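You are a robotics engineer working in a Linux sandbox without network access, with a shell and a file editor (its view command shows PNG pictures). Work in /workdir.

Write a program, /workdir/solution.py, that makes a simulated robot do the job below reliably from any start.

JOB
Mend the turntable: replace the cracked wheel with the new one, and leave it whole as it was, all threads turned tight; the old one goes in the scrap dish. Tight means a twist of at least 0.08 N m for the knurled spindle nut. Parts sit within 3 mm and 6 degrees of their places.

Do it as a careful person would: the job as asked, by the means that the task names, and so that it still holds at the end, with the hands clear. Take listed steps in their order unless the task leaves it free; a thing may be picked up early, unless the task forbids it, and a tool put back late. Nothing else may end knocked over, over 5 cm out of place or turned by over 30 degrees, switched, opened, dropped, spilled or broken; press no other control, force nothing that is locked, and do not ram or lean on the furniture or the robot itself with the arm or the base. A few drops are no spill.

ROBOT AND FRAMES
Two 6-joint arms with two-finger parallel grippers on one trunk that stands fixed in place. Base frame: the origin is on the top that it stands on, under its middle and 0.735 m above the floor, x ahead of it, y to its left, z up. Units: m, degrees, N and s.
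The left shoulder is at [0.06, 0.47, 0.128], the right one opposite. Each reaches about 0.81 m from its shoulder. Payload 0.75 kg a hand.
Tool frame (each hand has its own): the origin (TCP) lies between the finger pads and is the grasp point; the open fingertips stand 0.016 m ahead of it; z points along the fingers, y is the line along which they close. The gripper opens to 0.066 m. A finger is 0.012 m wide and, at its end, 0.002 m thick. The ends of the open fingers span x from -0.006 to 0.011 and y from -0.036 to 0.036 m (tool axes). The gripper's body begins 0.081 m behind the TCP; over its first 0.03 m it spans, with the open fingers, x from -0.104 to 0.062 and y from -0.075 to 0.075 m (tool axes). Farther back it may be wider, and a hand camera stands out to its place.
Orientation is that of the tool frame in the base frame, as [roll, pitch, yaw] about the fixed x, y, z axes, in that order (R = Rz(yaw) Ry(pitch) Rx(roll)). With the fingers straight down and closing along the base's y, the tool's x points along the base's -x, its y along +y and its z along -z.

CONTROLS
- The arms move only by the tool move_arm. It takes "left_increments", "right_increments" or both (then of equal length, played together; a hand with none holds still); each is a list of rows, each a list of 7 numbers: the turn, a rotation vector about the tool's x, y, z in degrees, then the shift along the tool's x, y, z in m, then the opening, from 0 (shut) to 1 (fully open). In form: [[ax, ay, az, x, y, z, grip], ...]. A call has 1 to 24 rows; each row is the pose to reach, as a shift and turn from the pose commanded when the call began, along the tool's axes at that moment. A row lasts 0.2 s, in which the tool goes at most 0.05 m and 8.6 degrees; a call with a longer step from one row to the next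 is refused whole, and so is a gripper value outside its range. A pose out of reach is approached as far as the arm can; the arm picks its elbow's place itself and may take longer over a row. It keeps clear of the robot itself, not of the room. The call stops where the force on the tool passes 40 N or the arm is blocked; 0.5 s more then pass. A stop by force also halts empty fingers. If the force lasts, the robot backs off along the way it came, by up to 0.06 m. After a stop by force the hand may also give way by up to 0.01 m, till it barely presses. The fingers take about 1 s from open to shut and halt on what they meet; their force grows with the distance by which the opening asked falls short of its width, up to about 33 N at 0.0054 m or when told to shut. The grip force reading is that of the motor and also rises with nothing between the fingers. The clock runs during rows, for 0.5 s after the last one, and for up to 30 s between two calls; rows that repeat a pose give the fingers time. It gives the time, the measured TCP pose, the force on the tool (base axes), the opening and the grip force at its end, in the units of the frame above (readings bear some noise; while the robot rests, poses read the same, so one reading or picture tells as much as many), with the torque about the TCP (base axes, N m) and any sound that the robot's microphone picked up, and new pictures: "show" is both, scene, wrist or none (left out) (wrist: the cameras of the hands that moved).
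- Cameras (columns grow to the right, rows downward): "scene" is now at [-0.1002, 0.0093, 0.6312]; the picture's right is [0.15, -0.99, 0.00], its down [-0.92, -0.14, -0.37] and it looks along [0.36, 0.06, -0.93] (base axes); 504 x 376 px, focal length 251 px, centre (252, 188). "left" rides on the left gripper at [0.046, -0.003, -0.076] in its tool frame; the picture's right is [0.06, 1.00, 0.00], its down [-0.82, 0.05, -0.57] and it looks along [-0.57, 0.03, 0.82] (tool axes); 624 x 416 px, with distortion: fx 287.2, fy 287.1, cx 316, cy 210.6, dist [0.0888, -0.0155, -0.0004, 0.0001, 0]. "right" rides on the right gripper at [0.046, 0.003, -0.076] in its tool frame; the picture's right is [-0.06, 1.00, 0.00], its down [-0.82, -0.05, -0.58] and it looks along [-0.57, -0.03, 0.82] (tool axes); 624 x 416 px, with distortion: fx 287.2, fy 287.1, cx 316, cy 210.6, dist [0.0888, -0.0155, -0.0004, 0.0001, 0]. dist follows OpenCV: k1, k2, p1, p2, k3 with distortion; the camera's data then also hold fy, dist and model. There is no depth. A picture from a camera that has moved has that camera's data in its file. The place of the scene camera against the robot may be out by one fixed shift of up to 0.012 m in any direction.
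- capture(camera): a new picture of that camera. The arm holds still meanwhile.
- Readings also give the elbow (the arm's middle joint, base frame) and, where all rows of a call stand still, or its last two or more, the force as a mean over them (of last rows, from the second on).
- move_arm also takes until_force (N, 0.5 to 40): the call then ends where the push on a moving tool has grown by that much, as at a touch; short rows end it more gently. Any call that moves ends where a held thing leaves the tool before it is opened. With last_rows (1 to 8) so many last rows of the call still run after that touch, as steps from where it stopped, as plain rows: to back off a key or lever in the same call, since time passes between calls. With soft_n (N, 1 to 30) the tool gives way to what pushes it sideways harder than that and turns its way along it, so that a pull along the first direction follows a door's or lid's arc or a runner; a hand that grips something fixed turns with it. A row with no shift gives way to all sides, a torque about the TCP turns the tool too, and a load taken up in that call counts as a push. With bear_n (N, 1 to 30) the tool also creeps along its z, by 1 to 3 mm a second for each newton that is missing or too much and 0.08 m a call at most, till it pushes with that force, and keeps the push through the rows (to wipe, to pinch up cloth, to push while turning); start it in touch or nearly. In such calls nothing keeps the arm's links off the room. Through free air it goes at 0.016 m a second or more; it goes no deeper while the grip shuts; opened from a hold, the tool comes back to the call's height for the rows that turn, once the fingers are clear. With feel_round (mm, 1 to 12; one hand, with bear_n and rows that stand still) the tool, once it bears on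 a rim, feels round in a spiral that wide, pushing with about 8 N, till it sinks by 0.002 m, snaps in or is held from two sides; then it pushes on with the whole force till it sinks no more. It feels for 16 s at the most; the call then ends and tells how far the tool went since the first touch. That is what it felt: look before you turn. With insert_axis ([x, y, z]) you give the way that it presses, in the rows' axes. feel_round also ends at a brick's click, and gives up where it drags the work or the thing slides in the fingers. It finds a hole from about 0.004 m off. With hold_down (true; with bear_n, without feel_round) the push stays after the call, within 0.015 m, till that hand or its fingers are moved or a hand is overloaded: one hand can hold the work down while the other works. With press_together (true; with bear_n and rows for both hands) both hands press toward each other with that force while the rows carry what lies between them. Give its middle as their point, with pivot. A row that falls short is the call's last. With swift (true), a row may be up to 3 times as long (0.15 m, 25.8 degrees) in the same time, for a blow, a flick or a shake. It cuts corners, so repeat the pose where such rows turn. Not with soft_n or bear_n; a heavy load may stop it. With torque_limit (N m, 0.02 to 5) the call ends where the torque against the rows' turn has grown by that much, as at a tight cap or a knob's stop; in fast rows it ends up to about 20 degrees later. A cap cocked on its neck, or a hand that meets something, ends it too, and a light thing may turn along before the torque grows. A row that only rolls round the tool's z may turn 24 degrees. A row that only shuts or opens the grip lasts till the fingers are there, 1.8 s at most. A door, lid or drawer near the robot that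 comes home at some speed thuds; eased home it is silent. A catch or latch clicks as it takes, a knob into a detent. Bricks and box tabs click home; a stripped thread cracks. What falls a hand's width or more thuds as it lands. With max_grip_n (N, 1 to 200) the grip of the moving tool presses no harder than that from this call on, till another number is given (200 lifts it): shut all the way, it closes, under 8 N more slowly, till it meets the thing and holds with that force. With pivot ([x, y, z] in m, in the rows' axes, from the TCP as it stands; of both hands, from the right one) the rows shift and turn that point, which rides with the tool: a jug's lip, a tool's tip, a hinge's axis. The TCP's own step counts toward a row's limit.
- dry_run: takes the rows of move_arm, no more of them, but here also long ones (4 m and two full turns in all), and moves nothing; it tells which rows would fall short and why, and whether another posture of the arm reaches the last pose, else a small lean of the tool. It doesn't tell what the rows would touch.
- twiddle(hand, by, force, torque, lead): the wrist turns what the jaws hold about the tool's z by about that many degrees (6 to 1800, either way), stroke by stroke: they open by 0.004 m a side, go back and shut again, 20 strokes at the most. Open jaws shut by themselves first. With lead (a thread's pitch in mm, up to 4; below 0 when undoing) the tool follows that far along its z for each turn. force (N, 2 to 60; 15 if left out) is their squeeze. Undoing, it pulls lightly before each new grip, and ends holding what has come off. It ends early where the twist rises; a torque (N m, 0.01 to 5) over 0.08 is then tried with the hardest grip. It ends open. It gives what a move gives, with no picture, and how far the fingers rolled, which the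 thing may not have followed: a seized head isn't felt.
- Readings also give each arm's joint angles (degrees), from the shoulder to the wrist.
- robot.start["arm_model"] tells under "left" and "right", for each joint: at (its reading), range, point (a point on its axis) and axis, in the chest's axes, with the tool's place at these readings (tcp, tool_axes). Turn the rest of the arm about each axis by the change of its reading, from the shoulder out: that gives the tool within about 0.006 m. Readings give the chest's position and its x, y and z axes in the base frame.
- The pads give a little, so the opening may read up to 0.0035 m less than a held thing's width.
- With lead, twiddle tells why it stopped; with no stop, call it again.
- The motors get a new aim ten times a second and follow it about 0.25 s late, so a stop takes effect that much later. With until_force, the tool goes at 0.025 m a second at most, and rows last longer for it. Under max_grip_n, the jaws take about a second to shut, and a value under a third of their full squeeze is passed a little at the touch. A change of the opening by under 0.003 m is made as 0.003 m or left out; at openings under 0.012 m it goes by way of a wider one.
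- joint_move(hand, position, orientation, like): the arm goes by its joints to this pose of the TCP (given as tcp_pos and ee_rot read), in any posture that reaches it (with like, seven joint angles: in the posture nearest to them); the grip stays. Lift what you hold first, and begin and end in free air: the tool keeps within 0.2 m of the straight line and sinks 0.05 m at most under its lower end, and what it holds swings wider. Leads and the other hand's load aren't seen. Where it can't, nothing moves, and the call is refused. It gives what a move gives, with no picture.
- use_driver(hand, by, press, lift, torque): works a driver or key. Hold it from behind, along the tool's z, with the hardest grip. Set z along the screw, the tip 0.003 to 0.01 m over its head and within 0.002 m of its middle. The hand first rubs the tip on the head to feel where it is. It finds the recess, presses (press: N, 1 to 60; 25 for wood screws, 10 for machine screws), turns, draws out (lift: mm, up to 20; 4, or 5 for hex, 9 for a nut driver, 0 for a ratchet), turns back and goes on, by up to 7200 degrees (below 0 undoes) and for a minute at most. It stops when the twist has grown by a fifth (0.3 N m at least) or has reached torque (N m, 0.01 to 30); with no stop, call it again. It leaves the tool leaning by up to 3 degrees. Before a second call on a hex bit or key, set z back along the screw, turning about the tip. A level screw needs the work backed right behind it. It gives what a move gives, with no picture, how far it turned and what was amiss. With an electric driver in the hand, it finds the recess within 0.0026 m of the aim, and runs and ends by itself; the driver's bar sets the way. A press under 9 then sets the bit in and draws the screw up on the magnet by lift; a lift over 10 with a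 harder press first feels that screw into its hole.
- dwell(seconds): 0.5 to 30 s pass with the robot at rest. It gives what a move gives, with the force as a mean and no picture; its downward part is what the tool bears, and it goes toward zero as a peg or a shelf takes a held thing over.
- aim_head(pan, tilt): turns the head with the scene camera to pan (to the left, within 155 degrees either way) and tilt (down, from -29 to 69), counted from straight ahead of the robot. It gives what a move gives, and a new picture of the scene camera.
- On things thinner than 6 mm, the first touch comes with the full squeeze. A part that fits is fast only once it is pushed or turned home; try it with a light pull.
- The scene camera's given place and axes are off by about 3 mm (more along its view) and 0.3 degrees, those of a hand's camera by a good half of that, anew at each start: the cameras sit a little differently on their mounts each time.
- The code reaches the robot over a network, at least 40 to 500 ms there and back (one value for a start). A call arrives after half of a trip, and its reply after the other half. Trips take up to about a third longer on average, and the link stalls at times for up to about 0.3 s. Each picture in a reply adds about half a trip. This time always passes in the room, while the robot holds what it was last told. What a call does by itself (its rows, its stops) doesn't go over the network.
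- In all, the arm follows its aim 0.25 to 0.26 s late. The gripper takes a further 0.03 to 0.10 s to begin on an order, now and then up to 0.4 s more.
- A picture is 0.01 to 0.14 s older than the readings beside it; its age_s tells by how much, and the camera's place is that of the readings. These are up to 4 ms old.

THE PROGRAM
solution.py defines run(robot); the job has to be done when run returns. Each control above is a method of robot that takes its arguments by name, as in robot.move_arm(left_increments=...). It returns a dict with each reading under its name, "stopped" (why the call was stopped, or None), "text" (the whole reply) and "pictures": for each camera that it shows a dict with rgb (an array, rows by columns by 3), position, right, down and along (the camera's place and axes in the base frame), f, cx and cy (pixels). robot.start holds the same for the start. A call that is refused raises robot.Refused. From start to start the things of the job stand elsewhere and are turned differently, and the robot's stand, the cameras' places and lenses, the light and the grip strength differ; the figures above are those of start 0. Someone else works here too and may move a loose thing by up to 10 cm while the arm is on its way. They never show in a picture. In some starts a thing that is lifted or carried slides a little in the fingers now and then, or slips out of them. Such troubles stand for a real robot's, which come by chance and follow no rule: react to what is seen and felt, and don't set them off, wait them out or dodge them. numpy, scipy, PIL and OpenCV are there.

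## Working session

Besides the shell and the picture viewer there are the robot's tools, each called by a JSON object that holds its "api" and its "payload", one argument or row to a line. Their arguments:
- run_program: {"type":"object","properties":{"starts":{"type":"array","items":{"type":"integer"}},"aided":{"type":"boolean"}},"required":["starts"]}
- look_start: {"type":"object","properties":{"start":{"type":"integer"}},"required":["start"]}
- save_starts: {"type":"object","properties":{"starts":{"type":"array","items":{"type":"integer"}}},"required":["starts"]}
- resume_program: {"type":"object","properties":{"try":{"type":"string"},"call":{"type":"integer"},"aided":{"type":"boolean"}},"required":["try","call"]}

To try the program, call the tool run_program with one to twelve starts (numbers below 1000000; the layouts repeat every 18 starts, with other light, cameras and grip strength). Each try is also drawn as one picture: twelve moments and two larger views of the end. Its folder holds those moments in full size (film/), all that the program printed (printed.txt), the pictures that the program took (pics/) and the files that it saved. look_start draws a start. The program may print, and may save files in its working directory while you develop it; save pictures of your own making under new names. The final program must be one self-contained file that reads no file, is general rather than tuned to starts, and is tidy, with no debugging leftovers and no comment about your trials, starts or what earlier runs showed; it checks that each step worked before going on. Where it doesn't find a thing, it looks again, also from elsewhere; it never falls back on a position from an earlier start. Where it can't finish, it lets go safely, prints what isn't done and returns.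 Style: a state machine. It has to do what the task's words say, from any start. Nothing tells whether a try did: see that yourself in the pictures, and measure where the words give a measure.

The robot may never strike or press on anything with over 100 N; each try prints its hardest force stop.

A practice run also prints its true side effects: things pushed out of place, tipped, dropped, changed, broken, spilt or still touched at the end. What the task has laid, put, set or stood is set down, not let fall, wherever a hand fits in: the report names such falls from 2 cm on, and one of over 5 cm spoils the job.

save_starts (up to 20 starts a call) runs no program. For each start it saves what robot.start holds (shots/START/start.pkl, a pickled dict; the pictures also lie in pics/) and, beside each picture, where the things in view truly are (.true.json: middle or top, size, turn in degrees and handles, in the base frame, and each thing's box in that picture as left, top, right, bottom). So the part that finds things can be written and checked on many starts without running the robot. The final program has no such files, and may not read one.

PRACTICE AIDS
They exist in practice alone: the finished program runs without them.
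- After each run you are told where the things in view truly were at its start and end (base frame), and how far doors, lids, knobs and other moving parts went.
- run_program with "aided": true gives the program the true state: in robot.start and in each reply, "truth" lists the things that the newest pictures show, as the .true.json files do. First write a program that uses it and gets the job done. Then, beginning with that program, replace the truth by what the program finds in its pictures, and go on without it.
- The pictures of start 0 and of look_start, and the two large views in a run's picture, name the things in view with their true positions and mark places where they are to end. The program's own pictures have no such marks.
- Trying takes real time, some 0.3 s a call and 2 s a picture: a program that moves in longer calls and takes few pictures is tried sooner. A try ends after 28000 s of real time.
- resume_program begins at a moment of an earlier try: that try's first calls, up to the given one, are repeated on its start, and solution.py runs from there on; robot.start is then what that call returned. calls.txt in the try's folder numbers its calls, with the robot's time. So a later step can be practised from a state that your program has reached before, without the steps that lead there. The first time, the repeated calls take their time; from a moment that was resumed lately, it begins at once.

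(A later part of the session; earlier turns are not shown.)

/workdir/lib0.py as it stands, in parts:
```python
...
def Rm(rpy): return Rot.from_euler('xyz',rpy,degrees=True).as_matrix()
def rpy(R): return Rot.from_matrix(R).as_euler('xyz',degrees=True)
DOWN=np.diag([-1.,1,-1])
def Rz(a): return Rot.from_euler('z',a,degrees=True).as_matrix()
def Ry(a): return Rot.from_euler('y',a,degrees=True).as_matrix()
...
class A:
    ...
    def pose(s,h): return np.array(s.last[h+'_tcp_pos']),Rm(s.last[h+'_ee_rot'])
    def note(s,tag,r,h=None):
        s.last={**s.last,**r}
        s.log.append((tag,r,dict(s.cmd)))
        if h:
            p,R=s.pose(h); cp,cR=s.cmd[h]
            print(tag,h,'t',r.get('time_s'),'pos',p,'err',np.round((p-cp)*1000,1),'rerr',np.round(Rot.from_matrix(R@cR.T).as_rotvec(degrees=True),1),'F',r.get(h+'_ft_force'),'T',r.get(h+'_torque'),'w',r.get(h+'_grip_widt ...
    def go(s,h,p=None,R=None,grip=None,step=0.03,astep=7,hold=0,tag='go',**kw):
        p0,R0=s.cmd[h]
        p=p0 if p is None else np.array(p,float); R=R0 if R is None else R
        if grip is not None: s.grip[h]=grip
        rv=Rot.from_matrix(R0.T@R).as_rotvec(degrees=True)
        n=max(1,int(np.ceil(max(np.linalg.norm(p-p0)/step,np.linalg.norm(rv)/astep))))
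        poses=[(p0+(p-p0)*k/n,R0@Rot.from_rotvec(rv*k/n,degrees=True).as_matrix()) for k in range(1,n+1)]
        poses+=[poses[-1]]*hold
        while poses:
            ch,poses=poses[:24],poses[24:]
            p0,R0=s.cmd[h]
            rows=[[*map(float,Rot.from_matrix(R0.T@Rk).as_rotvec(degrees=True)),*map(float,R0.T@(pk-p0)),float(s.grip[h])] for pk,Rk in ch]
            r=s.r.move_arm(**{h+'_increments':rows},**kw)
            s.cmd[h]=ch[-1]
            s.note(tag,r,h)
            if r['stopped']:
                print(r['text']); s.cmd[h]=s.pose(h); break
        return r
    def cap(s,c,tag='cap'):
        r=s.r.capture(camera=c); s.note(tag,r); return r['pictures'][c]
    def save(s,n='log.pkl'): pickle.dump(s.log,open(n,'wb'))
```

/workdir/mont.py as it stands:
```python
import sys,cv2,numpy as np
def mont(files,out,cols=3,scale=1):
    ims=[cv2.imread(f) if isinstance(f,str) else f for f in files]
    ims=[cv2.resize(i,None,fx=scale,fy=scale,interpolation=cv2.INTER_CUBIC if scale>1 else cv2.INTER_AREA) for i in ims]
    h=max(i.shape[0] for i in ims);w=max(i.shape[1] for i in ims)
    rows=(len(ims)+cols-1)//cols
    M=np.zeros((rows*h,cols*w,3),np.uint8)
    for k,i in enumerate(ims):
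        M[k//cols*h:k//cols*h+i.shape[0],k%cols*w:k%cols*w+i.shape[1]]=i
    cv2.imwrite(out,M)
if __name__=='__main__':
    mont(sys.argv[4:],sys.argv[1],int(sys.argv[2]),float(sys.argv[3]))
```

```bash
cd /workdir; cat > kin.py <<'E'
import numpy as np
from scipy.spatial.transform import Rotation as Rot
def rot(axis,deg): return Rot.from_rotvec(np.asarray(axis,float)*np.radians(deg)).as_matrix()
def chain(side,q):
    """side=+1 left, -1 right; q six joints (deg). returns points, axes, tcp, R"""
    pts=[];axs=[]
    p=np.array([0.06,0.47*side,0.128]); R=np.eye(3)
    for off,ax,a in zip(([0,0,0],[0,0,0],[0.05955,0,0.3],[0,0,0.2],[0,0,0.1],[0,0,0.1047]),([0,0,-side],[0,1,0],[0,1,0],[0,0,-side],[0,1,0],[0,0,-side]),q):
        p=p+R@np.array(off,float); pts.append(p); axs.append(R@np.array(ax,float)); R=R@rot(ax,a)
    return np.array(pts),np.array(axs),p+R@[0,0,0.095],R
def jac(side,q):
    P,Ax,t,R=chain(side,q)
    return np.vstack([np.cross(Ax,t-P).T,Ax.T]),t,R
def ik(side,p,R,q0):
    q=np.array(q0,float)
    for i in range(30):
        J,t,Rq=jac(side,q)
        e=np.r_[p-t,Rot.from_matrix(R@Rq.T).as_rotvec()]
        d=np.degrees(np.linalg.solve(J.T@J+1e-8*np.eye(6),J.T@e)); 
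        q+=d*min(1,20/max(np.abs(d).max(),1e-9))
        if np.abs(d).max()<1e-5: break
    return q
def q6(r,h): return np.delete(np.array(r[h+'_joint angles'],float),2)
E
python3 -c "
from kin import *
import pickle
from lib0 import Rm
import cv2
np.set_printoptions(precision=2,suppress=True,linewidth=200)
for run in ['003_start0','004_start0','005_start0','006_start0']:
  L=pickle.load(open(f'runs/{run}/log.pkl','rb'))
  E=[]
  prev={}
  for k,(tag,r,cmd) in enumerate(L):
    if 'right_tcp_pos' not in r: continue
    for h,sd in (('left',1),('right',-1)):
        q=q6(r,h); _,_,t,R=chain(sd,q)
        E.append(np.r_[(t-r[h+'_tcp_pos'])*1000,Rot.from_matrix(R@Rm(r[h+'_ee_rot']).T).as_rotvec(degrees=True)])
        qm=ik(sd,np.array(r[h+'_tcp_pos']),Rm(r[h+'_ee_rot']),q); qc=ik(sd,*cmd[h],q)
        if h in prev and np.abs(qc-prev[h][1]).max()>0.01 and (run!='006_start0' or k%4==0): print(run[:3],h[0],'q',qm,'d',qm-prev[h][0],'e',qm-qc)
        prev[h]=qm,qc
  print(np.mean(E,0),np.std(E,0))
"
```

```text
003 r q [57.46  1.95 81.91 -0.57 96.84 57.3 ] d [48.27  7.17 -0.61 -0.38 -6.59 48.15] e [ 0.12 -0.55  1.04 -0.57  0.22 -0.04]
003 r q [57.67  2.35 95.58 -0.57 81.83 57.65] d [  0.21   0.4   13.67   0.01 -15.01   0.35] e [ 0.33 -0.42 -0.28 -0.57  0.47  0.31]
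003 r q [57.69  2.45 81.33 -0.58 96.57 57.63] d [  0.02   0.1  -14.26  -0.01  14.74  -0.02] e [ 0.35 -0.05  0.45 -0.58 -0.05  0.29]
003 r q [ 54.04 -22.15 118.11  -0.73  84.4  123.41] d [ -3.66 -24.6   36.78  -0.15 -12.17  65.78] e [ 0.42  0.91 -0.24 -0.73 -0.31 -0.21]
003 r q [ 53.89 -19.85 130.67  -0.66  68.63 124.23] d [ -0.15   2.3   12.56   0.07 -15.77   0.82] e [ 0.27 -0.61 -0.32 -0.66  0.38  0.61]
003 r q [ 54.29 -22.41 109.64  -0.65  93.94 124.46] d [  0.4   -2.57 -21.02   0.01  25.31   0.24] e [ 0.68  0.73  0.79 -0.65 -0.34  0.85]
003 l q [53.88  2.22 92.64 -0.55 85.73 53.92] d [ 53.69   4.92  12.24  -0.35 -17.07  53.98] e [ 0.13 -0.38  0.4  -0.55  0.57  0.17]
003 l q [ 56.76   8.02 110.31  -0.82  61.68  57.25] d [  2.89   5.8   17.67  -0.27 -24.05   3.33] e [ 0.02 -0.4  -0.47 -0.82  0.88  0.51]
003 l q [56.86  2.77 84.87 -0.81 94.35 57.  ] d [  0.1   -5.25 -25.44   0.01  32.67  -0.25] e [ 0.11  1.61  0.42 -0.81 -0.04  0.26]
003 r q [ 62.97 -10.85  98.11  -0.72  93.05  63.54] d [  8.64  11.64 -11.37  -0.01  -1.06 -60.96] e [ 0.38 -0.48  0.78 -0.72  0.02  0.95]
003 r q [123.33   4.43  91.44  -0.88  85.53 123.12] d [60.36 15.28 -6.68 -0.16 -7.52 59.58] e [ 0.06 -0.2   1.77 -0.88 -0.16 -0.16]
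003 r q [123.38   6.53  97.43  -0.93  77.23 123.2 ] d [ 0.05  2.1   5.99 -0.05 -8.31  0.08] e [ 0.1  -1.15 -3.89 -0.93  6.22 -0.08]
[-0.09  0.16  0.02  0.03  0.04 -0.01] [0.24 0.23 0.24 0.05 0.06 0.07]
004 r q [ 70.16 -22.54 110.38  41.99 105.72  77.51] d [12.77 -5.39 15.66 42.26  2.51 20.19] e [ 0.42  0.98 -0.4  -1.69 -0.45  0.18]
004 r q [ 87.38 -25.11 119.81  43.32  89.04  85.45] d [ 17.22  -2.57   9.42   1.33 -16.68   7.94] e [ 0.29  1.06 -0.63 -1.62 -0.01  0.53]
004 r q [ 84.97 -21.83 134.3   44.82  77.44  70.41] d [ -2.41   3.28  14.49   1.5  -11.6  -15.04] e [ 0.48 -0.25 -0.37 -1.3  -0.15  0.77]
004 r q [ 91.11 -18.48 115.36  42.44  67.56 104.68] d [  6.14   3.34 -18.93  -2.38  -9.88  34.27] e [ 0.67 -0.09  1.18 -1.06 -0.51  0.27]
004 r q [ 88.84 -13.86 127.5   49.31  56.83  88.44] d [ -2.27   4.63  12.13   6.88 -10.73 -16.24] e [ 0.59 -0.11 -0.32 -1.38 -0.27  0.73]
004 r q [ 68.33 -34.39 119.67  43.81  91.92  96.18] d [-20.51 -20.53  -7.83  -5.51  35.09   7.73] e [ 1.31  0.75  0.96 -1.24 -1.2   0.2 ]
004 r q [ 58.42 -17.97  95.29  -0.25 102.88  58.27] d [ -9.91  16.42 -24.38 -44.06  10.97 -37.91] e [ 0.89 -0.82  1.14 -0.25 -0.11  0.74]
004 l q [ 57.78 -17.75  94.88  -0.62 103.08  57.64] d [ 57.61 -15.04  14.45  -0.42   0.3   57.72] e [ 0.25 -0.6   0.73 -0.62  0.08  0.12]
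004 l q [ 75.53 -16.56 104.82  42.81  84.26  98.87] d [ 17.74   1.19   9.94  43.43 -18.82  41.23] e [ 0.16  0.45 -0.48 -1.58  0.35  0.3 ]
004 l q [ 90.6  -16.38 112.15  42.42  68.23 104.73] d [ 15.08   0.18   7.33  -0.39 -16.03   5.85] e [ 0.18  0.11 -0.33 -1.14  0.31  0.48]
004 l q [ 88.73 -11.93 125.87  49.21  57.03  88.52] d [ -1.87   4.44  13.72   6.78 -11.2  -16.2 ] e [ 0.42 -0.08 -0.12 -1.52  0.01  0.82]
004 r q [ -4.67 -37.79 149.39  50.4   79.9   69.74] d [-62.9  -19.85  54.21  50.82 -22.96  11.71] e [ 0.62  0.12 -0.63 -0.4   0.06  0.15]
004 r q [ 14.06 -30.05 155.63  60.98  57.82  66.84] d [ 18.73   7.74   6.23  10.58 -22.08  -2.89] e [-0.75 -0.75 -0.64 -0.9   0.71 -0.07]
004 r q [ 15.06 -39.65 143.89  51.75  69.77  88.85] d [  1.    -9.6  -11.74  -9.23  11.95  22.01] e [ 0.24  0.4   0.81 -0.08 -0.63 -0.39]
004 r q [ 50.42 -25.07 131.08  23.27  52.21 129.51] d [ 35.36  14.58 -12.8  -28.48 -17.55  40.66] e [-0.13 -1.02  0.92 -0.4  -0.1  -0.01]
[-0.1   0.08 -0.05  0.01  0.03 -0.03] [0.21 0.21 0.2  0.04 0.05 0.08]
005 r q [ 67.64 -21.4  120.17  59.02 106.24  72.39] d [10.25 -4.25 25.44 59.29  3.04 15.06] e [ 0.11  0.89 -0.52 -1.75 -0.08  0.1 ]
005 r q [ 84.56  -6.4  120.9   68.19  86.22  65.84] d [ 16.92  15.     0.74   9.17 -20.03  -6.55] e [-0.18 -0.46  0.5  -1.46 -0.16  0.58]
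005 r q [ 86.97  -5.17 120.19  76.1   66.83  71.18] d [  2.41   1.22  -0.71   7.91 -19.39   5.35] e [ 0.03 -0.13  0.78 -1.44 -0.18 -0.  ]
005 r q [ 91.88  -0.69 119.18  81.3   57.56  69.53] d [ 4.92  4.48 -1.01  5.2  -9.27 -1.66] e [ 0.11  0.03  0.54 -1.63 -0.16  0.58]
005 r q [ 95.99 -10.08 126.55  89.23  36.27  73.97] d [  4.11  -9.39   7.37   7.93 -21.29   4.44] e [ 0.16  1.85 -0.12 -0.21 -0.14 -1.16]
005 r q [ 52.59 -48.48 139.36  69.34  82.67  91.71] d [-43.4  -38.4   12.81 -19.89  46.4   17.75] e [ 2.37  0.29  0.16 -0.62 -2.29  0.32]
005 r q [ 58.36 -17.58  94.96  -0.44 102.94  58.67] d [  5.78  30.9  -44.39 -69.78  20.27 -33.05] e [ 0.83 -0.43  0.82 -0.44 -0.06  1.14]
005 l q [ 57.81 -17.7   94.8   -0.57 103.03  57.69] d [ 57.64 -14.99  14.37  -0.36   0.25  57.76] e [ 0.28 -0.55  0.65 -0.57  0.03  0.16]
005 l q [ 71.62 -16.59 115.73  62.99  89.1   80.46] d [ 13.81   1.11  20.94  63.55 -13.93  22.77] e [ 0.14  0.1  -0.18 -1.79 -0.17  0.29]
005 l q [ 86.23  -6.15 120.12  74.04  71.62  70.46] d [ 14.61  10.44   4.39  11.06 -17.48  -9.99] e [ 0.26 -0.38 -0.1  -1.53 -0.66  0.71]
005 l q [ 93.63  -9.87 130.74  90.4   42.72  68.28] d [  7.41  -3.72  10.61  16.35 -28.9   -2.18] e [ 0.05  1.82  0.03 -0.88 -0.19 -0.2 ]
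[-0.14 -0.04  0.07  0.    0.05 -0.03] [0.19 0.18 0.17 0.05 0.05 0.1 ]
006 r q [ 64.8   -4.8  101.05  -0.71  84.08 -25.13] d [-0.25  0.3  -0.1   0.    0.02 -0.25] e [ 0.75 -0.22  0.32 -0.71  0.22  0.82]
006 r q [ 63.44  -4.27 100.61  -0.76  84.06 -26.48] d [-0.36  0.13 -0.26  0.04  0.04 -0.36] e [ 0.62 -0.35  0.63 -0.76  0.12  0.7 ]
006 r q [ 63.98  -4.22 100.6   -0.76  84.04 -26.04] d [ 0.31  0.05 -0.12  0.    0.07  0.31] e [ 0.24  0.2   0.05 -0.76  0.16  0.22]
006 r q [ 64.95  -4.24 100.72  -0.75  83.95 -25.07] d [ 0.25 -0.02  0.1   0.   -0.08  0.25] e [ 0.28  0.67 -0.38 -0.75  0.13  0.26]
006 r q [ 66.39  -4.27 101.36  -0.71  84.02 -23.64] d [ 0.4  -0.    0.12  0.06  0.02  0.39] e [ 0.45  1.26 -0.42 -0.71  0.26  0.43]
006 r q [ 66.37  -4.34 101.68  -0.74  84.09 -23.55] d [-0.55  0.03 -0.05 -0.01  0.02 -0.45] e [ 0.6   1.11 -0.01 -0.74  0.33  0.68]
006 r q [ 66.17  -3.01  99.37  -0.74  84.08 -23.86] d [ 0.33  0.45 -0.48  0.    0.03  0.33] e [ 0.33  0.03  0.39 -0.74  0.01  0.31]
006 r q [ 66.18  -2.74  99.07  -0.7   84.01 -23.85] d [ 0.    0.    0.02 -0.   -0.02  0.  ] e [ 0.49  0.64 -0.29 -0.7  -0.01  0.46]
006 r q [ 65.32  -4.22 101.47  -0.72  84.07 -24.7 ] d [-0.12 -0.29  0.39  0.04  0.03 -0.22] e [ 0.63  1.52 -0.55 -0.72  0.34  0.62]
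006 r q [ 65.4   -5.21 101.1   -0.71  84.45 -24.63] d [-0.01  0.03 -0.44  0.04  0.32 -0.01] e [ 0.42 -0.07  0.52 -0.71 -0.12  0.39]
006 r q [ 65.43  -5.19 100.15  -0.79  85.55 -24.61] d [ 0.    0.02 -0.31 -0.04  0.38  0.  ] e [ 0.45  0.05  0.62 -0.79 -0.15  0.41]
006 r q [ 65.41  -5.22  99.42  -0.7   86.36 -24.64] d [-0.03 -0.04  0.02  0.04 -0.08 -0.04] e [ 0.43  0.05  0.24 -0.7   0.27  0.38]
006 r q [ 65.5   -5.2  100.25  -0.76  84.94 -24.54] d [ 0.02 -0.01  0.26 -0.   -0.25  0.03] e [ 0.51 -0.06 -0.34 -0.76  0.38  0.48]
006 r q [ 65.45  -5.24 101.46  -0.72  83.67 -24.57] d [-0.04 -0.    0.41 -0.   -0.4  -0.03] e [ 0.47 -0.21 -0.14 -0.72  0.25  0.45]
006 r q [ 65.45  -5.03 102.54  -0.78  82.25 -24.55] d [-0.05  0.03  0.32 -0.   -0.34  0.06] e [ 0.46 -0.2  -0.39 -0.78  0.35  0.46]
[-0.11  0.04  0.04 -0.04  0.04 -0.02] [0.26 0.28 0.16 0.05 0.07 0.08]
```

```bash
cd /workdir; cat > e1.py <<'E'
def fine(a,h,p,R,n=3,tag='fine'):
    p=np.array(p,float)
    a.go(h,p,R,tag=tag)
    for i in range(n):
        pm,Rm_=a.pose(h); e=p-pm
        if np.linalg.norm(e)<0.001: break
        a.go(h,a.cmd[h][0]+e,tag=tag)
def run(robot):
    a=A(robot)
    R=Rz(102)@DOWN
    C=np.array([0.201,-0.158,0])
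    a.go('right',C+[0,0,0.28],R); a.cap('right')
    fine(a,'right',C+[0,0,0.19],R); a.cap('right')
    fine(a,'right',C+[0,0,0.16],R); a.cap('right')
    a.go('right',a.cmd['right'][0]+[0,0,-0.025],R); a.cap('right')
    a.go('right',grip=0,hold=2); a.cap('right')
    a.go('right',C+[0,0,0.18],R); a.cap('right')
    r=robot.capture(camera='scene'); print(r['truth'])
    a.go('right',[0.0,-0.28,0.18],R)
    a.go('right',[0.0,-0.28,0.06],R); a.cap('right')
    a.go('right',[0.0,-0.28,0.02],R,until_force=6,step=0.004); a.cap('right')
    a.go('right',grip=1,hold=2); a.cap('right')
    a.go('right',[0.0,-0.28,0.2],R)
    for p,RR in [(C+[0,0,0.2],R),(C+[0,0,0.15],R),(C+[0,-0.03,0.15],Rz(90)@Ry(30)@DOWN),(C+[0,-0.05,0.13],Rz(90)@Ry(30)@DOWN)][:2]:
        a.go('right',p,RR); r=robot.capture(camera='right'); a.note('cap',r)
    print(r['truth'])
    a.go('right',[0.2,-0.2,0.17],Rz(-90)@Ry(30)@DOWN); a.cap('right')
    a.go('right',[0.2,-0.2,0.14],Rz(-90)@Ry(45)@DOWN); a.cap('right')
    a.go('right',C+[0,0,0.2],R)
    a.save()
E
cat lib0.py e1.py > solution.py
```

```text
(no output)
```

{"api": "run_program", "payload": {
  "starts": [0],
  "aided": true
}}

```text
start 0: the program ran to its end; ended at 44 s after 34 calls; force stops 0; side effects: none; picture: runs/007_start0/film.png
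truly, at the start (base frame, m): turntable middle [0.194, -0.124, 0.054], turned 102.0 degrees; new wheel middle [0.25, 0.163, 0.017], turned 80.0 degrees; platter middle [0.201, -0.158, 0.08], turned 102.0 degrees; record weight middle [0.201, -0.158, 0.117], turned 102.0 degrees; turntable scrap top [0.0, 0.194, 0.004], turned 73.0 degrees; spares tray middle [0.222, 0.203, 0.006], turned 80.0 degrees
truly, at the end (base frame, m): turntable middle [0.194, -0.124, 0.054], turned 102.0 degrees; new wheel middle [0.25, 0.163, 0.017], turned 80.0 degrees; platter middle [0.201, -0.158, 0.08], turned 102.0 degrees; record weight middle [-0.005, -0.28, 0.017], turned 100.0 degrees; knurled spindle nut middle [0.201, -0.158, 0.106], turned 102.0 degrees; turntable scrap top [0.0, 0.194, 0.004], turned 73.0 degrees; spares tray middle [0.222, 0.203, 0.006], turned 80.0 degrees; turntable leaflet middle [-0.192, -0.088, 0.133], turned 93.0 degrees
65.6, -3.3, 0.0, 100.0, -0.1, 84.4, -36.4] stop None
go right t 29.4 pos [ 0.202  -0.1596  0.1525] err [ 1.  -1.6  2.5] rerr [-0.4  0.  -0. ] F [1.8, 1.8, 7.5] T [-0.29, 0.16, -0.03] w 0.0657 0.0 q [65.5, -1.3, 0.0, 106.2, -0.1, 75.5, -36.5] stop None
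[{'name': 'turntable', 'centre': [0.194, -0.124, 0.054], 'size': [0.28, 0.21, 0.108], 'yaw': 102.0, 'tilt': 0, 'foot_top_z': [0.0, 0.108]}, {'name': 'new wheel', 'centre': [0.25, 0.163, 0.017], 'size': [0.044, 0.044, 0.009], 'yaw': 80.0, 'tilt': 0, 'foot_top_z': [0.012, 0.021]}, {'name': 'platter', 'centre': [0.201, -0.158, 0.08], 'size': [0.176, 0.176, 0.04], 'yaw': 102.0, 'tilt': 0, 'foot_top_z': [0.06, 0.1]}, {'name': 'record weight', 'centre': [-0.005, -0.28, 0.017], 'size': [0.052, 0.052, 0.034], 'yaw': 100.0, 'tilt': 0, 'foot_top_z': [0.0, 0.034]}, {'name': 'knurled spindle nut', 'centre': [0.201, -0.158, 0.106], 'size': [0.022, 0.022, 0.012], 'yaw': 102.0, 'tilt': 0, 'foot_top_z': [0.1, 0.112]}, {'name': 'turntable scrap', 'top': [0.0, 0.194, 0.004], 'size': [0.104, 0.094], 'yaw': 73.0}, {'name': 'spares tray', 'centre': [0.222, 0.203, 0.006], 'size': [0.17, 0.17, 0.012], 'yaw': 80.0, 'tilt': 0, 'foot_top_z': [0.0, 0.012]}, {'name': 'turntable leaflet', 'centre': [-0.192, -0.088, 0.133], 'size': [0.42, 0.193, 0.265], 'yaw': 93.0, 'tilt': 0, 'foot_top_z': [0.0, 0.265]}, {'name': 'scrap dish', 'centre': [0.0, 0.194, 0.011], 'size': [0.11, 0.1, 0.022], 'yaw': 73.0, 'tilt': 0, 'foot_top_z': [0.0, 0.022]}]
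go right t 34.7 pos [ 0.1998 -0.1899  0.1606] err [-0.2  8.4 -8.6] rerr [ -2.5   7.3 -28.6] F [7.5, 10.7, 4.0] T [-0.29, 0.3, -0.01] w 0.0657 0.0 q [60.8, -22.6, 0.0, 129.5, 5.7, 47.6, -174.9] stop None
go right t 35.6 pos [ 0.1993 -0.1896  0.1609] err [-0.7 10.4 -9.1] rerr [ -2.7   8.7 -34.3] F [7.1, 9.3, 1.8] T [-0.13, -0.01, 0.0] w 0.0657 0.0 q [60.9, -22.6, 0.0, 129.5, 5.7, 47.6, -175.6] stop None
go right t 37.3 pos [ 0.1947 -0.1899  0.1326] err [-5.3 10.1 -7.4] rerr [ -2.8   8.7 -34.3] F [7.0, 10.8, 2.5] T [-0.18, 0.17, -0.02] w 0.0657 0.1 q [64.6, -27.4, 0.0, 144.6, -1.2, 22.5, -167.0] stop None
go right t 43.2 pos [ 0.2242 -0.1595  0.187 ] err [ 23.2   0.2 -10.6] rerr [ -1.9   8.1 -33.9] F [-8.1, -12.0, -6.5] T [0.3, -0.25, -0.02] w 0.0657 0.0 q [59.4, 1.2, 0.0, 96.7, 4.8, 85.7, -15.5] stop None
go right t 44.2 pos [ 0.2244 -0.1588  0.1898] err [ 23.4  -0.8 -10.2] rerr [ -2.2   8.2 -33.8] F [-7.4, -13.6, -7.8] T [0.23, -0.28, 0.01] w 0.0657 0.0 q [58.1, 1.7, 0.0, 95.7, 7.2, 86.9, -10.7] stop None
```

```bash
cd /workdir; cut -c1-900 runs/007_start0/printed.txt | sed 's/right t//; s/ q \[.*\] stop/ /; s/rerr \[[^]]*\]//' | head -22; cd runs/007_start0/pics; L=$(ls *right.png | tail -n +2); echo $L; python3 ../../../mont.py ../../../v/b.png 3 1 $L
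```

```text
go  3.6 pos [ 0.1992 -0.1618  0.2775] err [-1.8 -3.8 -2.5]  F [-5.3, -12.6, -8.4] T [-0.34, 0.06, -0.04] w 0.0659 0.0  None
fine  5.5 pos [ 0.2002 -0.158   0.1921] err [-0.8  0.   2.1]  F [1.4, 4.3, 6.9] T [-0.25, 0.23, -0.01] w 0.0659 0.0  None
fine  6.5 pos [ 0.2003 -0.1575  0.1901] err [-1.5  0.5  2.2]  F [0.5, 2.9, 7.5] T [-0.33, 0.24, -0.02] w 0.0659 0.0  None
fine  7.8 pos [ 0.2007 -0.157   0.1643] err [-0.3  1.   4.3]  F [1.0, 3.2, 7.3] T [-0.24, 0.17, 0.02] w 0.0659 0.1  None
fine  8.7 pos [ 0.2008 -0.1583  0.1591] err [-0.5  0.7  3.4]  F [0.1, 3.6, 6.7] T [-0.28, 0.24, -0.02] w 0.0659 0.1  None
go  10.0 pos [ 0.2007 -0.1587  0.134 ] err [-0.6  0.3  3.3]  F [2.0, 2.9, 6.8] T [-0.26, 0.2, -0.03] w 0.0659 0.1  None
go  12.3 pos [ 0.2037 -0.1585  0.1369] err [2.4 0.5 6.2]  F [3.7, 3.6, 13.1] T [-0.42, 0.11, 0.0] w 0.0288 33.0  None
go  13.9 pos [ 0.201  -0.1607  0.1664] err [  0.   -2.7 -13.6]  F [0.4, -1.0, -10.9] T [0.25, -0.12, 0.05] w 0.0288 33.1  None
[{'name': 'turntable', 'centre': [0.194, -0.124, 0.054], 'size': [0.28, 0.21, 0.108], 'yaw': 102.0, 'tilt': 0, 'foot_top_z': [0.0, 0.108]}, {'name': 'new wheel', 'centre': [0.25, 0.163, 0.017], 'size': [0.044, 0.044, 0.009], 'yaw': 80.0, 'tilt': 0, 'foot_top_z': [0.012, 0.021]}, {'name': 'platter', 'centre': [0.201, -0.158, 0.08], 'size': [0.176, 0.176, 0.04], 'yaw': 102.0, 'tilt': 0, 'foot_top_z': [0.06, 0.1]}, {'name': 'record weight', 'centre': [0.196, -0.161, 0.148], 'size': [0.052, 0.052, 0.034], 'yaw': 101.0, 'tilt': 2, 'foot_top_z': [0.129, 0.166]}, {'name': 'turntable scrap', 'top': [0.0, 0.194, 0.004], 'size': [0.104, 0.094], 'yaw': 73.0}, {'name': 'turntable leaflet', 'centre': [-0.192, -0.088, 0.133], 'size': [0.42, 0.193, 0.265], 'yaw': 93.0, 'tilt': 0, 'foot_top_z': [0.0, 0.265]}, {'name':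 'spares tray', 'centre': [0.222, 0.203, 0.006], 'size': [0.17, 0.17, 0.012], 'yaw': 80
go  16.9 pos [ 0.0022 -0.2779  0.1768] err [ 2.2  2.1 -3.2]  F [-3.1, 12.5, 2.8] T [0.31, 0.12, -0.01] w 0.0288 33.2  None
go  18.5 pos [ 0.0024 -0.2791  0.0616] err [2.4 0.9 1.6]  F [-0.7, 1.1, 5.5] T [-0.26, -0.03, -0.06] w 0.0288 33.1  None
go  21.2 pos [ 0.0025 -0.2787  0.0373] err [ 2.5  1.3 17.3]  F [-1.2, 2.8, -0.7] T [0.44, 0.15, -0.05] w 0.0288 32.7  stopped in row 8 (right hand): the force on the tool changed by as much as was asked; the commanded pose now lies on the row's line, as far along as the tool got
time_s: 21.2
left_tcp_pos: [0.3967, 0.4696, 0.2946]
left_ee_rot: [179.8, -0.5, 179.8]
left_ft_force: [2.5, 0.4, 2.3]
left_torque: [-0.11, 0.15, -0.06]
left_grip_width: 0.0659
left_grasp_force: 0.0
left_joint angles: [0.2, -2.7, 0.0, 80.4, -0.2, 102.9, -0.2]
left_elbow: [0.1051, 0.4699, 0.43]
right_tcp_pos: [0.0025, -0.2787, 0.0373]
002_right.png 006_right.png 009_right.png 011_right.png 014_right.png 016_right.png 020_right.png 023_right.png 025_right.png 029_right.png 031_right.png 035_right.png 037_right.png
```

View /workdir/v/b.png

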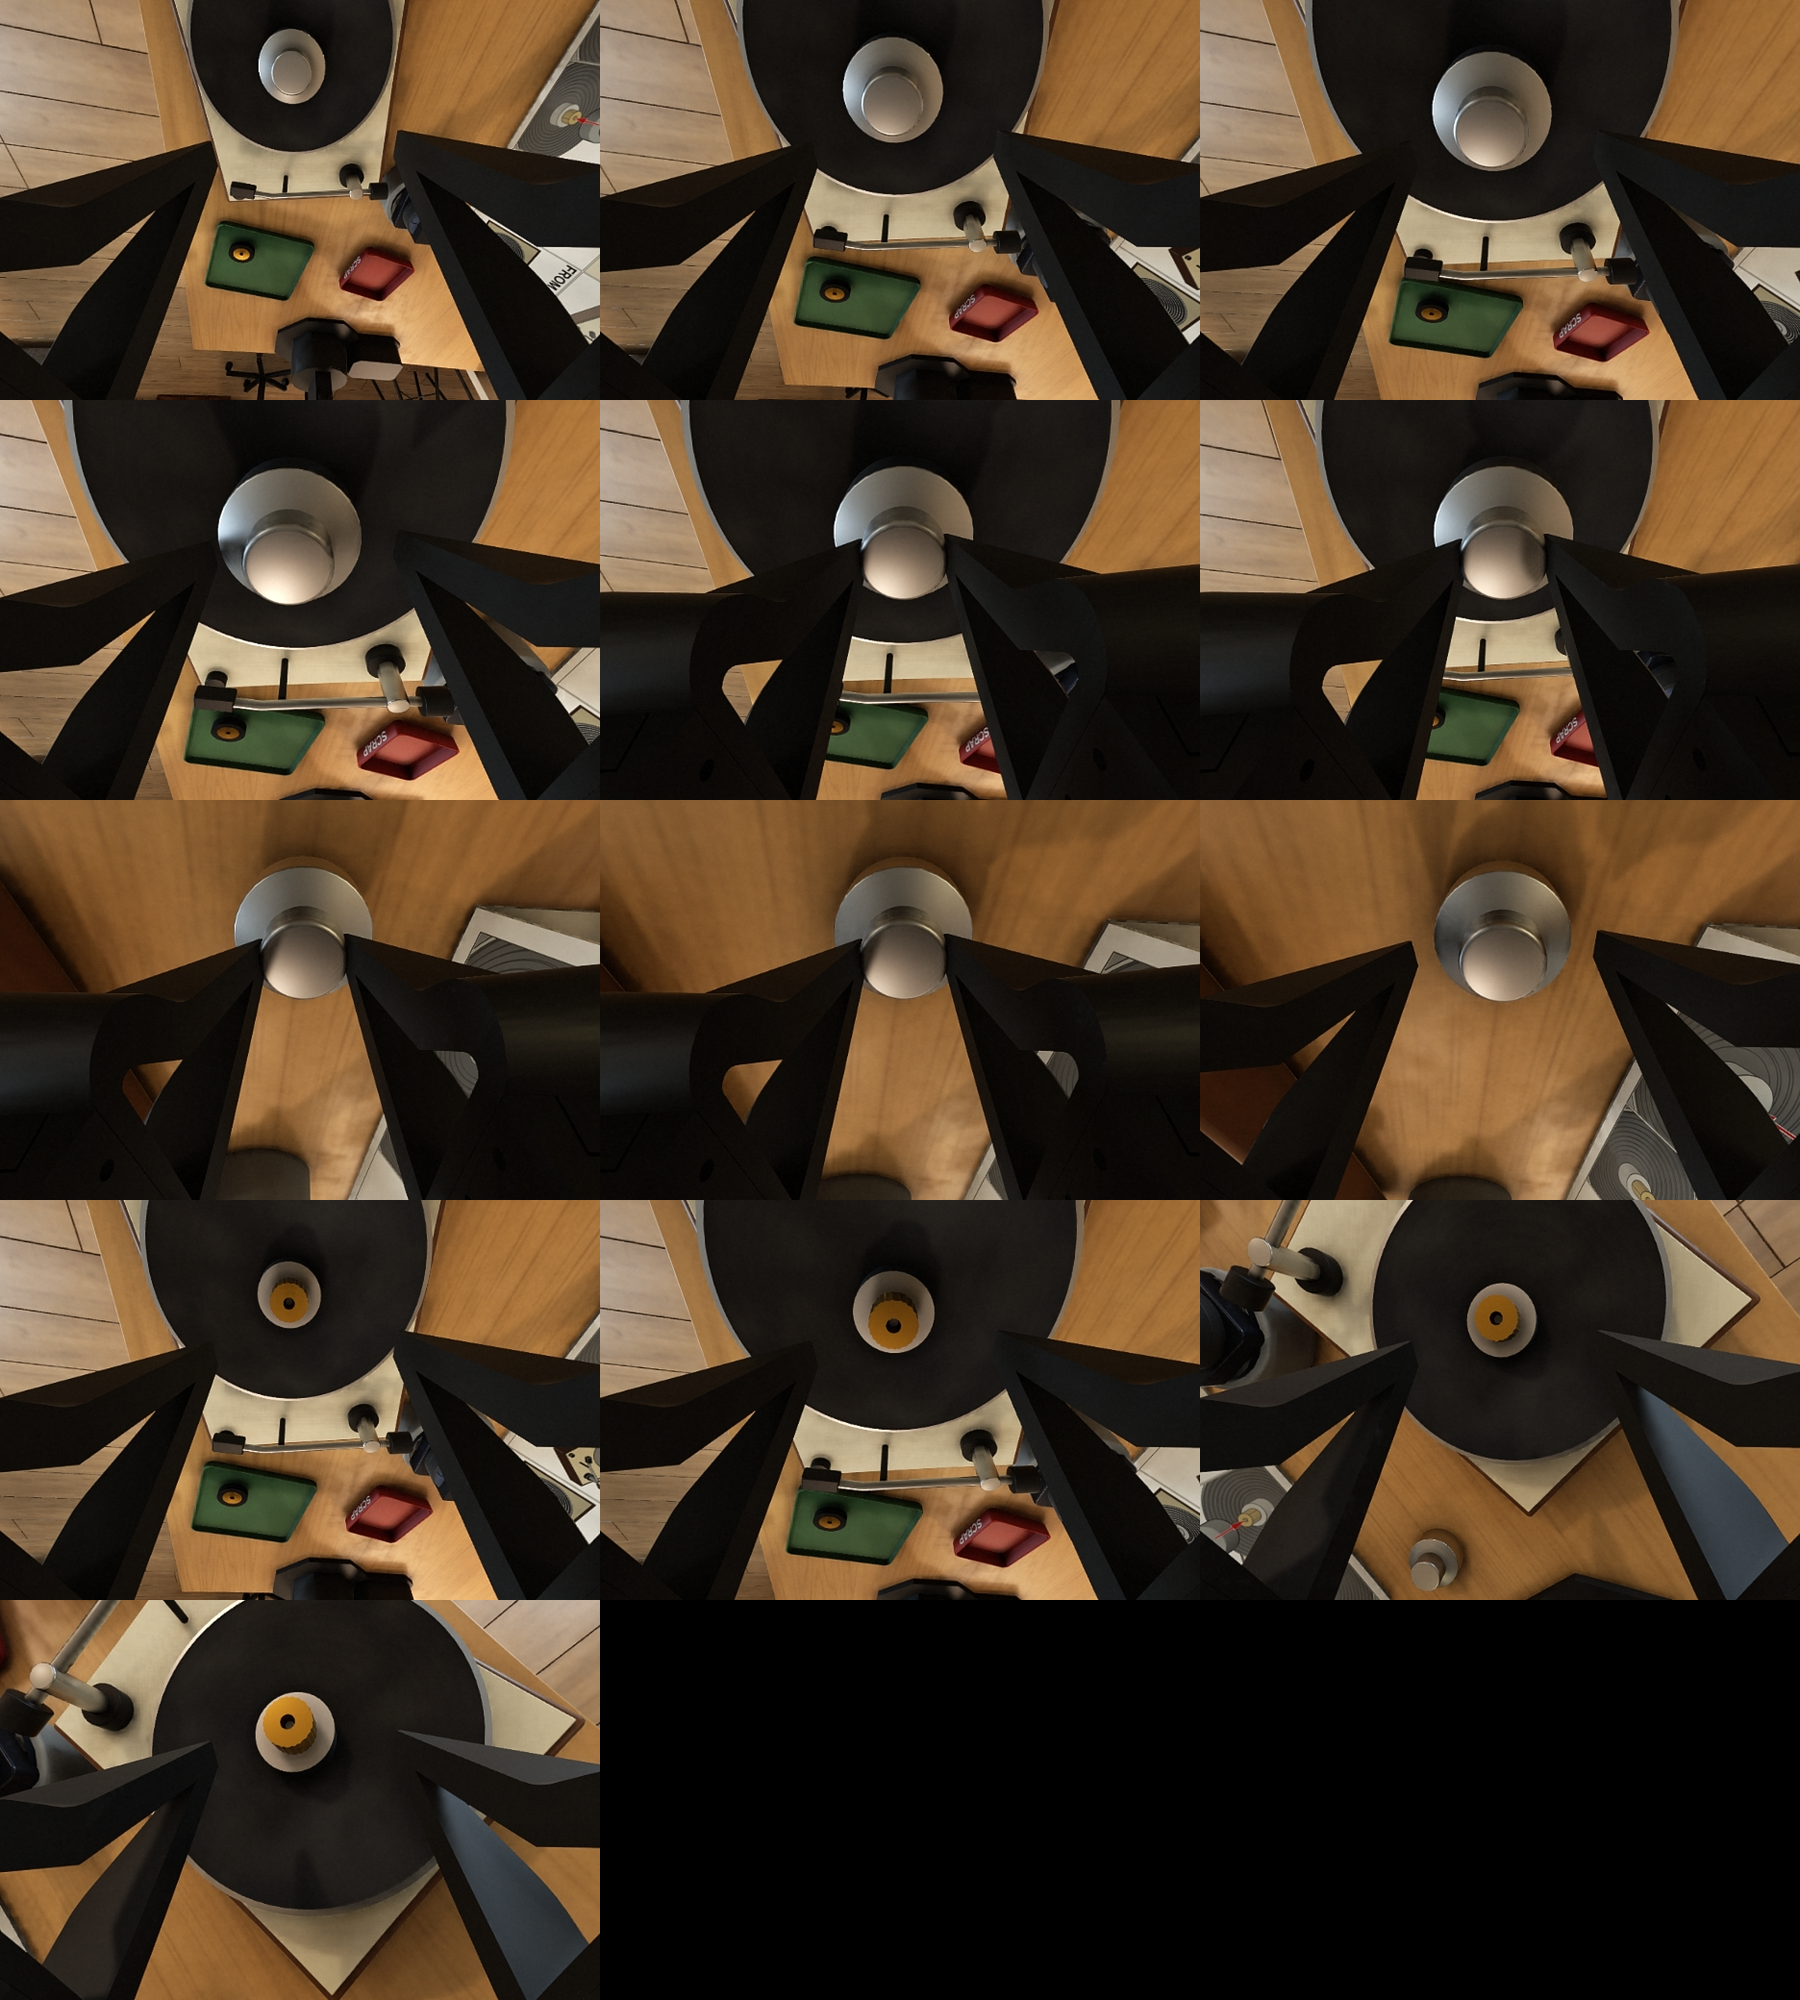

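```bash
cd /workdir; sed -n 22,34p runs/007_start0/calls.txt; cat >> lib0.py <<'E'
def fine(a,h,p,R,n=3,tag='fine'):
    p=np.array(p,float)
    a.go(h,p,R,tag=tag)
    for i in range(n):
        pm,Rm_=a.pose(h); e=p-pm
        if np.linalg.norm(e)<0.001: break
        a.go(h,a.cmd[h][0]+e,tag=tag)
def tr(r,*names):
    for t in r.get('truth') or []:
        if any(n in t['name'] for n in names) and 'centre' in t: print('   TRUE',t['name'],t['centre'],t['size'],'yaw',t['yaw'],'tilt',t['tilt'],t['foot_top_z'])
E
sed -i "s/print(r\['text'\]); s.cmd/s.cmd/; s/'q',r.get(h+'_joint angles'),//; s/'rerr',np.round(Rot.from_matrix(R@cR.T).as_rotvec(degrees=True),1),//" lib0.py
cat > e1.py <<'E'
def run(robot):
    a=A(robot)
    R=Rz(102)@DOWN
    C=np.array([0.2055,-0.158,0])
    a.grip['right']=0.6
    fine(a,'right',C+[0,0,0.14],R)
    a.go('right',a.cmd['right'][0]+[0,0,-0.021],R); a.cap('right')
    for i in range(3):
        r=robot.twiddle(hand='right',by=-720,lead=-1.0); a.note('tw',r,'right'); print(r['text'] if i==0 else r['text'][-400:]); a.cmd['right']=a.pose('right')
        r=robot.capture(camera='right'); a.note('cap',r); tr(r,'nut','platter')
        if a.last['right_grasp_force']>3: break
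    a.save()
E
cat lib0.py e1.py > solution.py
```

```text
22 23.5 s capture
23 25.6 s move_arm
24 27.9 s move_arm
25 28.1 s capture
26 29.4 s move_arm
27 29.6 s capture
28 34.7 s move_arm
29 35.6 s move_arm
30 35.9 s capture
31 37.3 s move_arm
32 37.6 s capture
33 43.2 s move_arm
34 44.2 s move_arm
```

{"api": "resume_program", "payload": {
  "try": "007_start0",
  "call": 26,
  "aided": true
}}

```text
start 0: the program ran to its end; ended at 212 s after 12 calls; force stops 0; side effects: turntable platter is still touched; picture: runs/008_start0/film.png
truly, at the start (base frame, m): turntable middle [0.194, -0.124, 0.054], turned 102.0 degrees; new wheel middle [0.25, 0.163, 0.017], turned 80.0 degrees; platter middle [0.201, -0.158, 0.08], turned 102.0 degrees; record weight middle [0.201, -0.158, 0.117], turned 102.0 degrees; turntable scrap top [0.0, 0.194, 0.004], turned 73.0 degrees; spares tray middle [0.222, 0.203, 0.006], turned 80.0 degrees
truly, at the end (base frame, m): turntable middle [0.194, -0.123, 0.054], turned 102.0 degrees; new wheel middle [0.25, 0.163, 0.017], turned 80.0 degrees; platter middle [0.201, -0.157, 0.08], turned -143.0 degrees; record weight middle [-0.005, -0.28, 0.017], turned 100.0 degrees; knurled spindle nut middle [0.201, -0.158, 0.107], turned 175.0 degrees; turntable scrap top [0.0, 0.194, 0.004], turned 73.0 degrees; spares tray middle [0.222, 0.203, 0.006], turned 80.0 degrees; turntable leaflet middle [-0.192, -0.088, 0.133], turned 93.0 degrees; scrap dish middle [0.0, 0.194, 0.011], turned 73.0 degrees
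op None
time_s: 107.4
left_tcp_pos: [0.3966, 0.4696, 0.2946]
left_ee_rot: [179.8, -0.5, 179.8]
left_ft_force: [2.4, 0.0, 2.8]
left_mean force: [2.24, 0.34, 2.47]
left_torque: [-0.08, 0.18, -0.04]
left_grip_width: 0.0659
left_grasp_force: 0.0
left_joint angles: [0.2, -2.7, 0.0, 80.4, -0.2, 102.9, -0.2]
left_elbow: [0.1051, 0.4699, 0.43]
right_tcp_pos: [0.2051, -0.1607, 0.11]
right_ee_rot: [178.9, 1.9, 61.1]
right_ft_force: [2.6, 4.4, 4.9]
right_mean force: [2.1, 3.17, 4.03]
right_torque: [-0.25, 0.24, -0.07]
right_grip_width: 0.0655
right_grasp_force: 0.1
right_joint angles: [65.4, 2.3, 0.0, 110.4, -1.1, 69.2, -175.4]
right_elbow: [0.09, -0.4051, 0.4252]
chest position: [0.0001, 0.0, 0.128]
chest axes: [[1.0, 0.0, 0.0], [0.0, 1.0, 0.0], [0.0, 0.0, 1.0]]
head pan, tilt: [8.8, 68.6]
fingers rolled: -81.0
strokes: 4
   TRUE platter [0.2, -0.158, 0.08] [0.176, 0.176, 0.04] yaw 105.0 tilt 0 [0.06, 0.1]
   TRUE knurled spindle nut [0.201, -0.158, 0.107] [0.022, 0.022, 0.012] yaw 165.0 tilt 0 [0.101, 0.113]
tw right t 179.9 pos [ 0.2079 -0.1617  0.1038] err [ 2.8 -1.  -6.2] F [1.3, 1.6, 1.1] T [-0.35, 0.05, 0.01] w 0.0657 0.0 stop None
 [1.3, 1.6, 1.1]
right_mean force: [1.43, 1.55, 2.95]
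right_torque: [-0.35, 0.05, 0.01]
right_grip_width: 0.0657
right_grasp_force: 0.0
right_joint angles: [65.4, 3.0, 0.0, 110.9, -1.9, 68.3, -151.5]
right_elbow: [0.0911, -0.4021, 0.425]
chest position: [0.0001, 0.0, 0.128]
chest axes: [[1.0, 0.0, 0.0], [0.0, 1.0, 0.0], [0.0, 0.0, 1.0]]
head pan, tilt: [8.8, 68.6]
fingers rolled: -113.0
strokes: 3
   TRUE platter [0.201, -0.157, 0.08] [0.176, 0.176, 0.04] yaw -144.0 tilt 0 [0.06, 0.1]
   TRUE knurled spindle nut [0.201, -0.158, 0.107] [0.022, 0.022, 0.012] yaw 175.0 tilt 0 [0.101, 0.113]
tw right t 211.2 pos [ 0.2056 -0.1613  0.1041] err [-2.3  0.4  0.3] F [4.7, 0.5, 2.8] T [-0.17, 0.29, -0.04] w 0.0378 13.3 stop the arm has no room for the strokes
5, 2.8]
right_torque: [-0.17, 0.29, -0.04]
right_grip_width: 0.0378
right_grasp_force: 13.3
right_joint angles: [66.2, 2.9, 0.0, 110.9, -2.6, 68.5, -175.4]
right_elbow: [0.0902, -0.4019, 0.4249]
chest position: [0.0001, 0.0, 0.128]
chest axes: [[1.0, 0.0, 0.0], [0.0, 1.0, 0.0], [0.0, 0.0, 1.0]]
head pan, tilt: [8.8, 68.6]
fingers rolled: -3.0
strokes: 3
stopped: the arm has no room for the strokes
   TRUE platter [0.201, -0.157, 0.08] [0.176, 0.176, 0.04] yaw -143.0 tilt 0 [0.06, 0.1]
   TRUE knurled spindle nut [0.201, -0.158, 0.107] [0.022, 0.022, 0.012] yaw 175.0 tilt 0 [0.101, 0.113]
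```

```bash
cd /workdir; head -6 runs/008_start0/printed.txt; cat runs/008_start0/calls.txt | tail -12; cd runs/008_start0/pics; L=$(ls *right.png | tail -n 4); echo $L; python3 ../../../mont.py ../../../v/b.png 2 0.8 $L
```

```text
fine right t 30.8 pos [ 0.2048 -0.1562  0.1386] err [-0.7  1.8 -1.4] F [0.8, 3.1, 7.9] T [-0.33, 0.07, -0.04] w 0.0399 0.0 stop None
fine right t 31.8 pos [ 0.206  -0.1572  0.1386] err [-0.2  2.6 -2.8] F [1.7, 5.6, 4.7] T [0.21, -0.21, -0.02] w 0.0399 0.0 stop None
fine right t 32.7 pos [ 0.2059 -0.158   0.1383] err [ 0.2  2.6 -4.5] F [0.0, 2.6, 1.7] T [0.3, -0.26, -0.01] w 0.0399 0.1 stop None
fine right t 33.6 pos [ 0.2055 -0.159   0.1384] err [ 0.2  1.6 -6.1] F [2.5, 4.7, 1.5] T [0.29, -0.26, 0.02] w 0.0399 0.1 stop None
go right t 34.6 pos [ 0.2051 -0.1595  0.1247] err [-0.2  1.1  1.2] F [1.2, 2.3, 6.6] T [-0.35, 0.0, 0.04] w 0.0399 0.0 stop None
tw right t 107.4 pos [ 0.2051 -0.1607  0.11  ] err [ -0.2  -0.1 -13.5] F [2.6, 4.4, 4.9] T [-0.25, 0.24, -0.07] w 0.0655 0.1 stop None
27 30.8 s move_arm
28 31.8 s move_arm
29 32.7 s move_arm
30 33.6 s move_arm
31 34.6 s move_arm
32 34.8 s capture
33 107.4 s twiddle
34 107.6 s capture
35 179.9 s twiddle
36 180.1 s capture
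37 211.2 s twiddle
38 211.4 s capture
039_right.png 042_right.png 045_right.png 048_right.png
```

View /workdir/v/b.png

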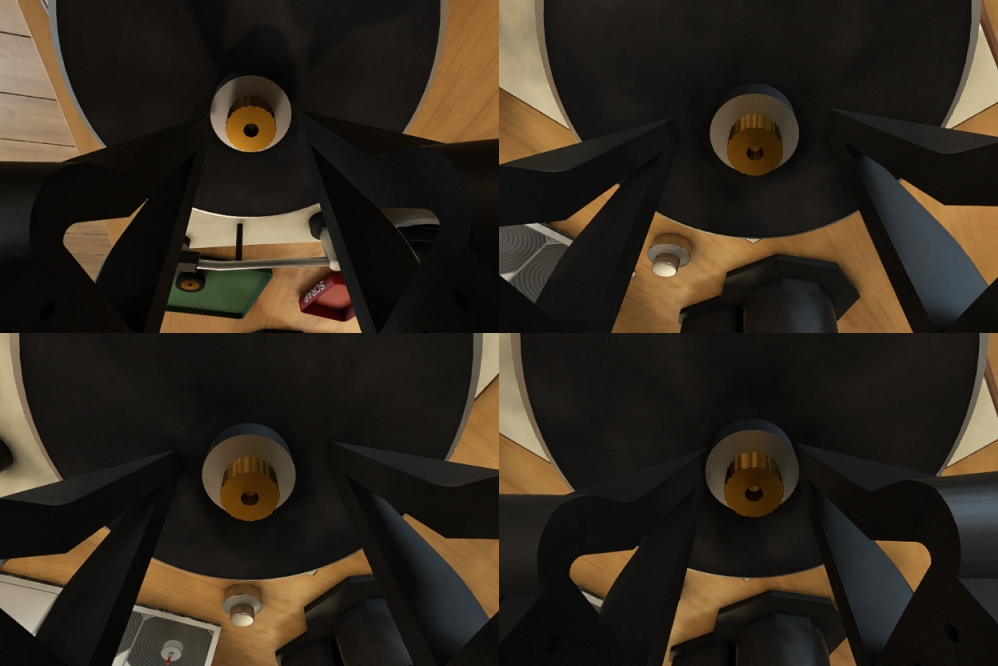

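```bash
cd /workdir; cat >> lib0.py <<'E'
def roll(a,h,deg,dz=0,astep=15,tag='roll',**kw):
    n=int(np.ceil(abs(deg)/astep)); assert n<=24
    rows=[[0,0,deg*k/n,0,0,dz*k/n,float(a.grip[h])] for k in range(1,n+1)]
    r=a.r.move_arm(**{h+'_increments':rows},**kw)
    p,R=a.cmd[h]; a.cmd[h]=(p+R[:,2]*dz,R@Rz(deg))
    a.note(tag,r,h)
    if r['stopped']: a.cmd[h]=a.pose(h)
    return r
E
cat > e1.py <<'E'
def run(robot):
    a=A(robot); h='right'
    R=Rz(102)@DOWN
    C=np.array([0.2055,-0.158,0])
    a.grip[h]=0.6
    r=robot.joint_move(hand=h,position=[0.2055,-0.158,0.17],orientation=list(rpy(R))); a.cmd[h]=(np.array([0.2055,-0.158,0.17]),R); a.note('jm',r,h)
    a.go(h,C+[0,0,0.14],R); a.cap(h)
    for i in range(4): roll(a,h,40); a.cap(h)
    for i in range(7): roll(a,h,-40); 
    a.cap(h)
    roll(a,h,280)
    a.go(h,C+[0,0,0.116]); a.cap(h)
    for i in range(8):
        a.go(h,grip=0,hold=1,max_grip_n=20)
        roll(a,h,-280,-0.001)
        r=robot.capture(camera='right'); a.note('cap',r); tr(r,'nut','platter')
        nut=[t for t in r['truth'] if 'nut' in t['name']][0]
        if nut['centre'][2]>0.1125: break
        a.go(h,grip=0.55,hold=1)
        roll(a,h,280,astep=23)
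    a.save()
E
cat lib0.py e1.py > solution.py
```

```text
(no output)
```

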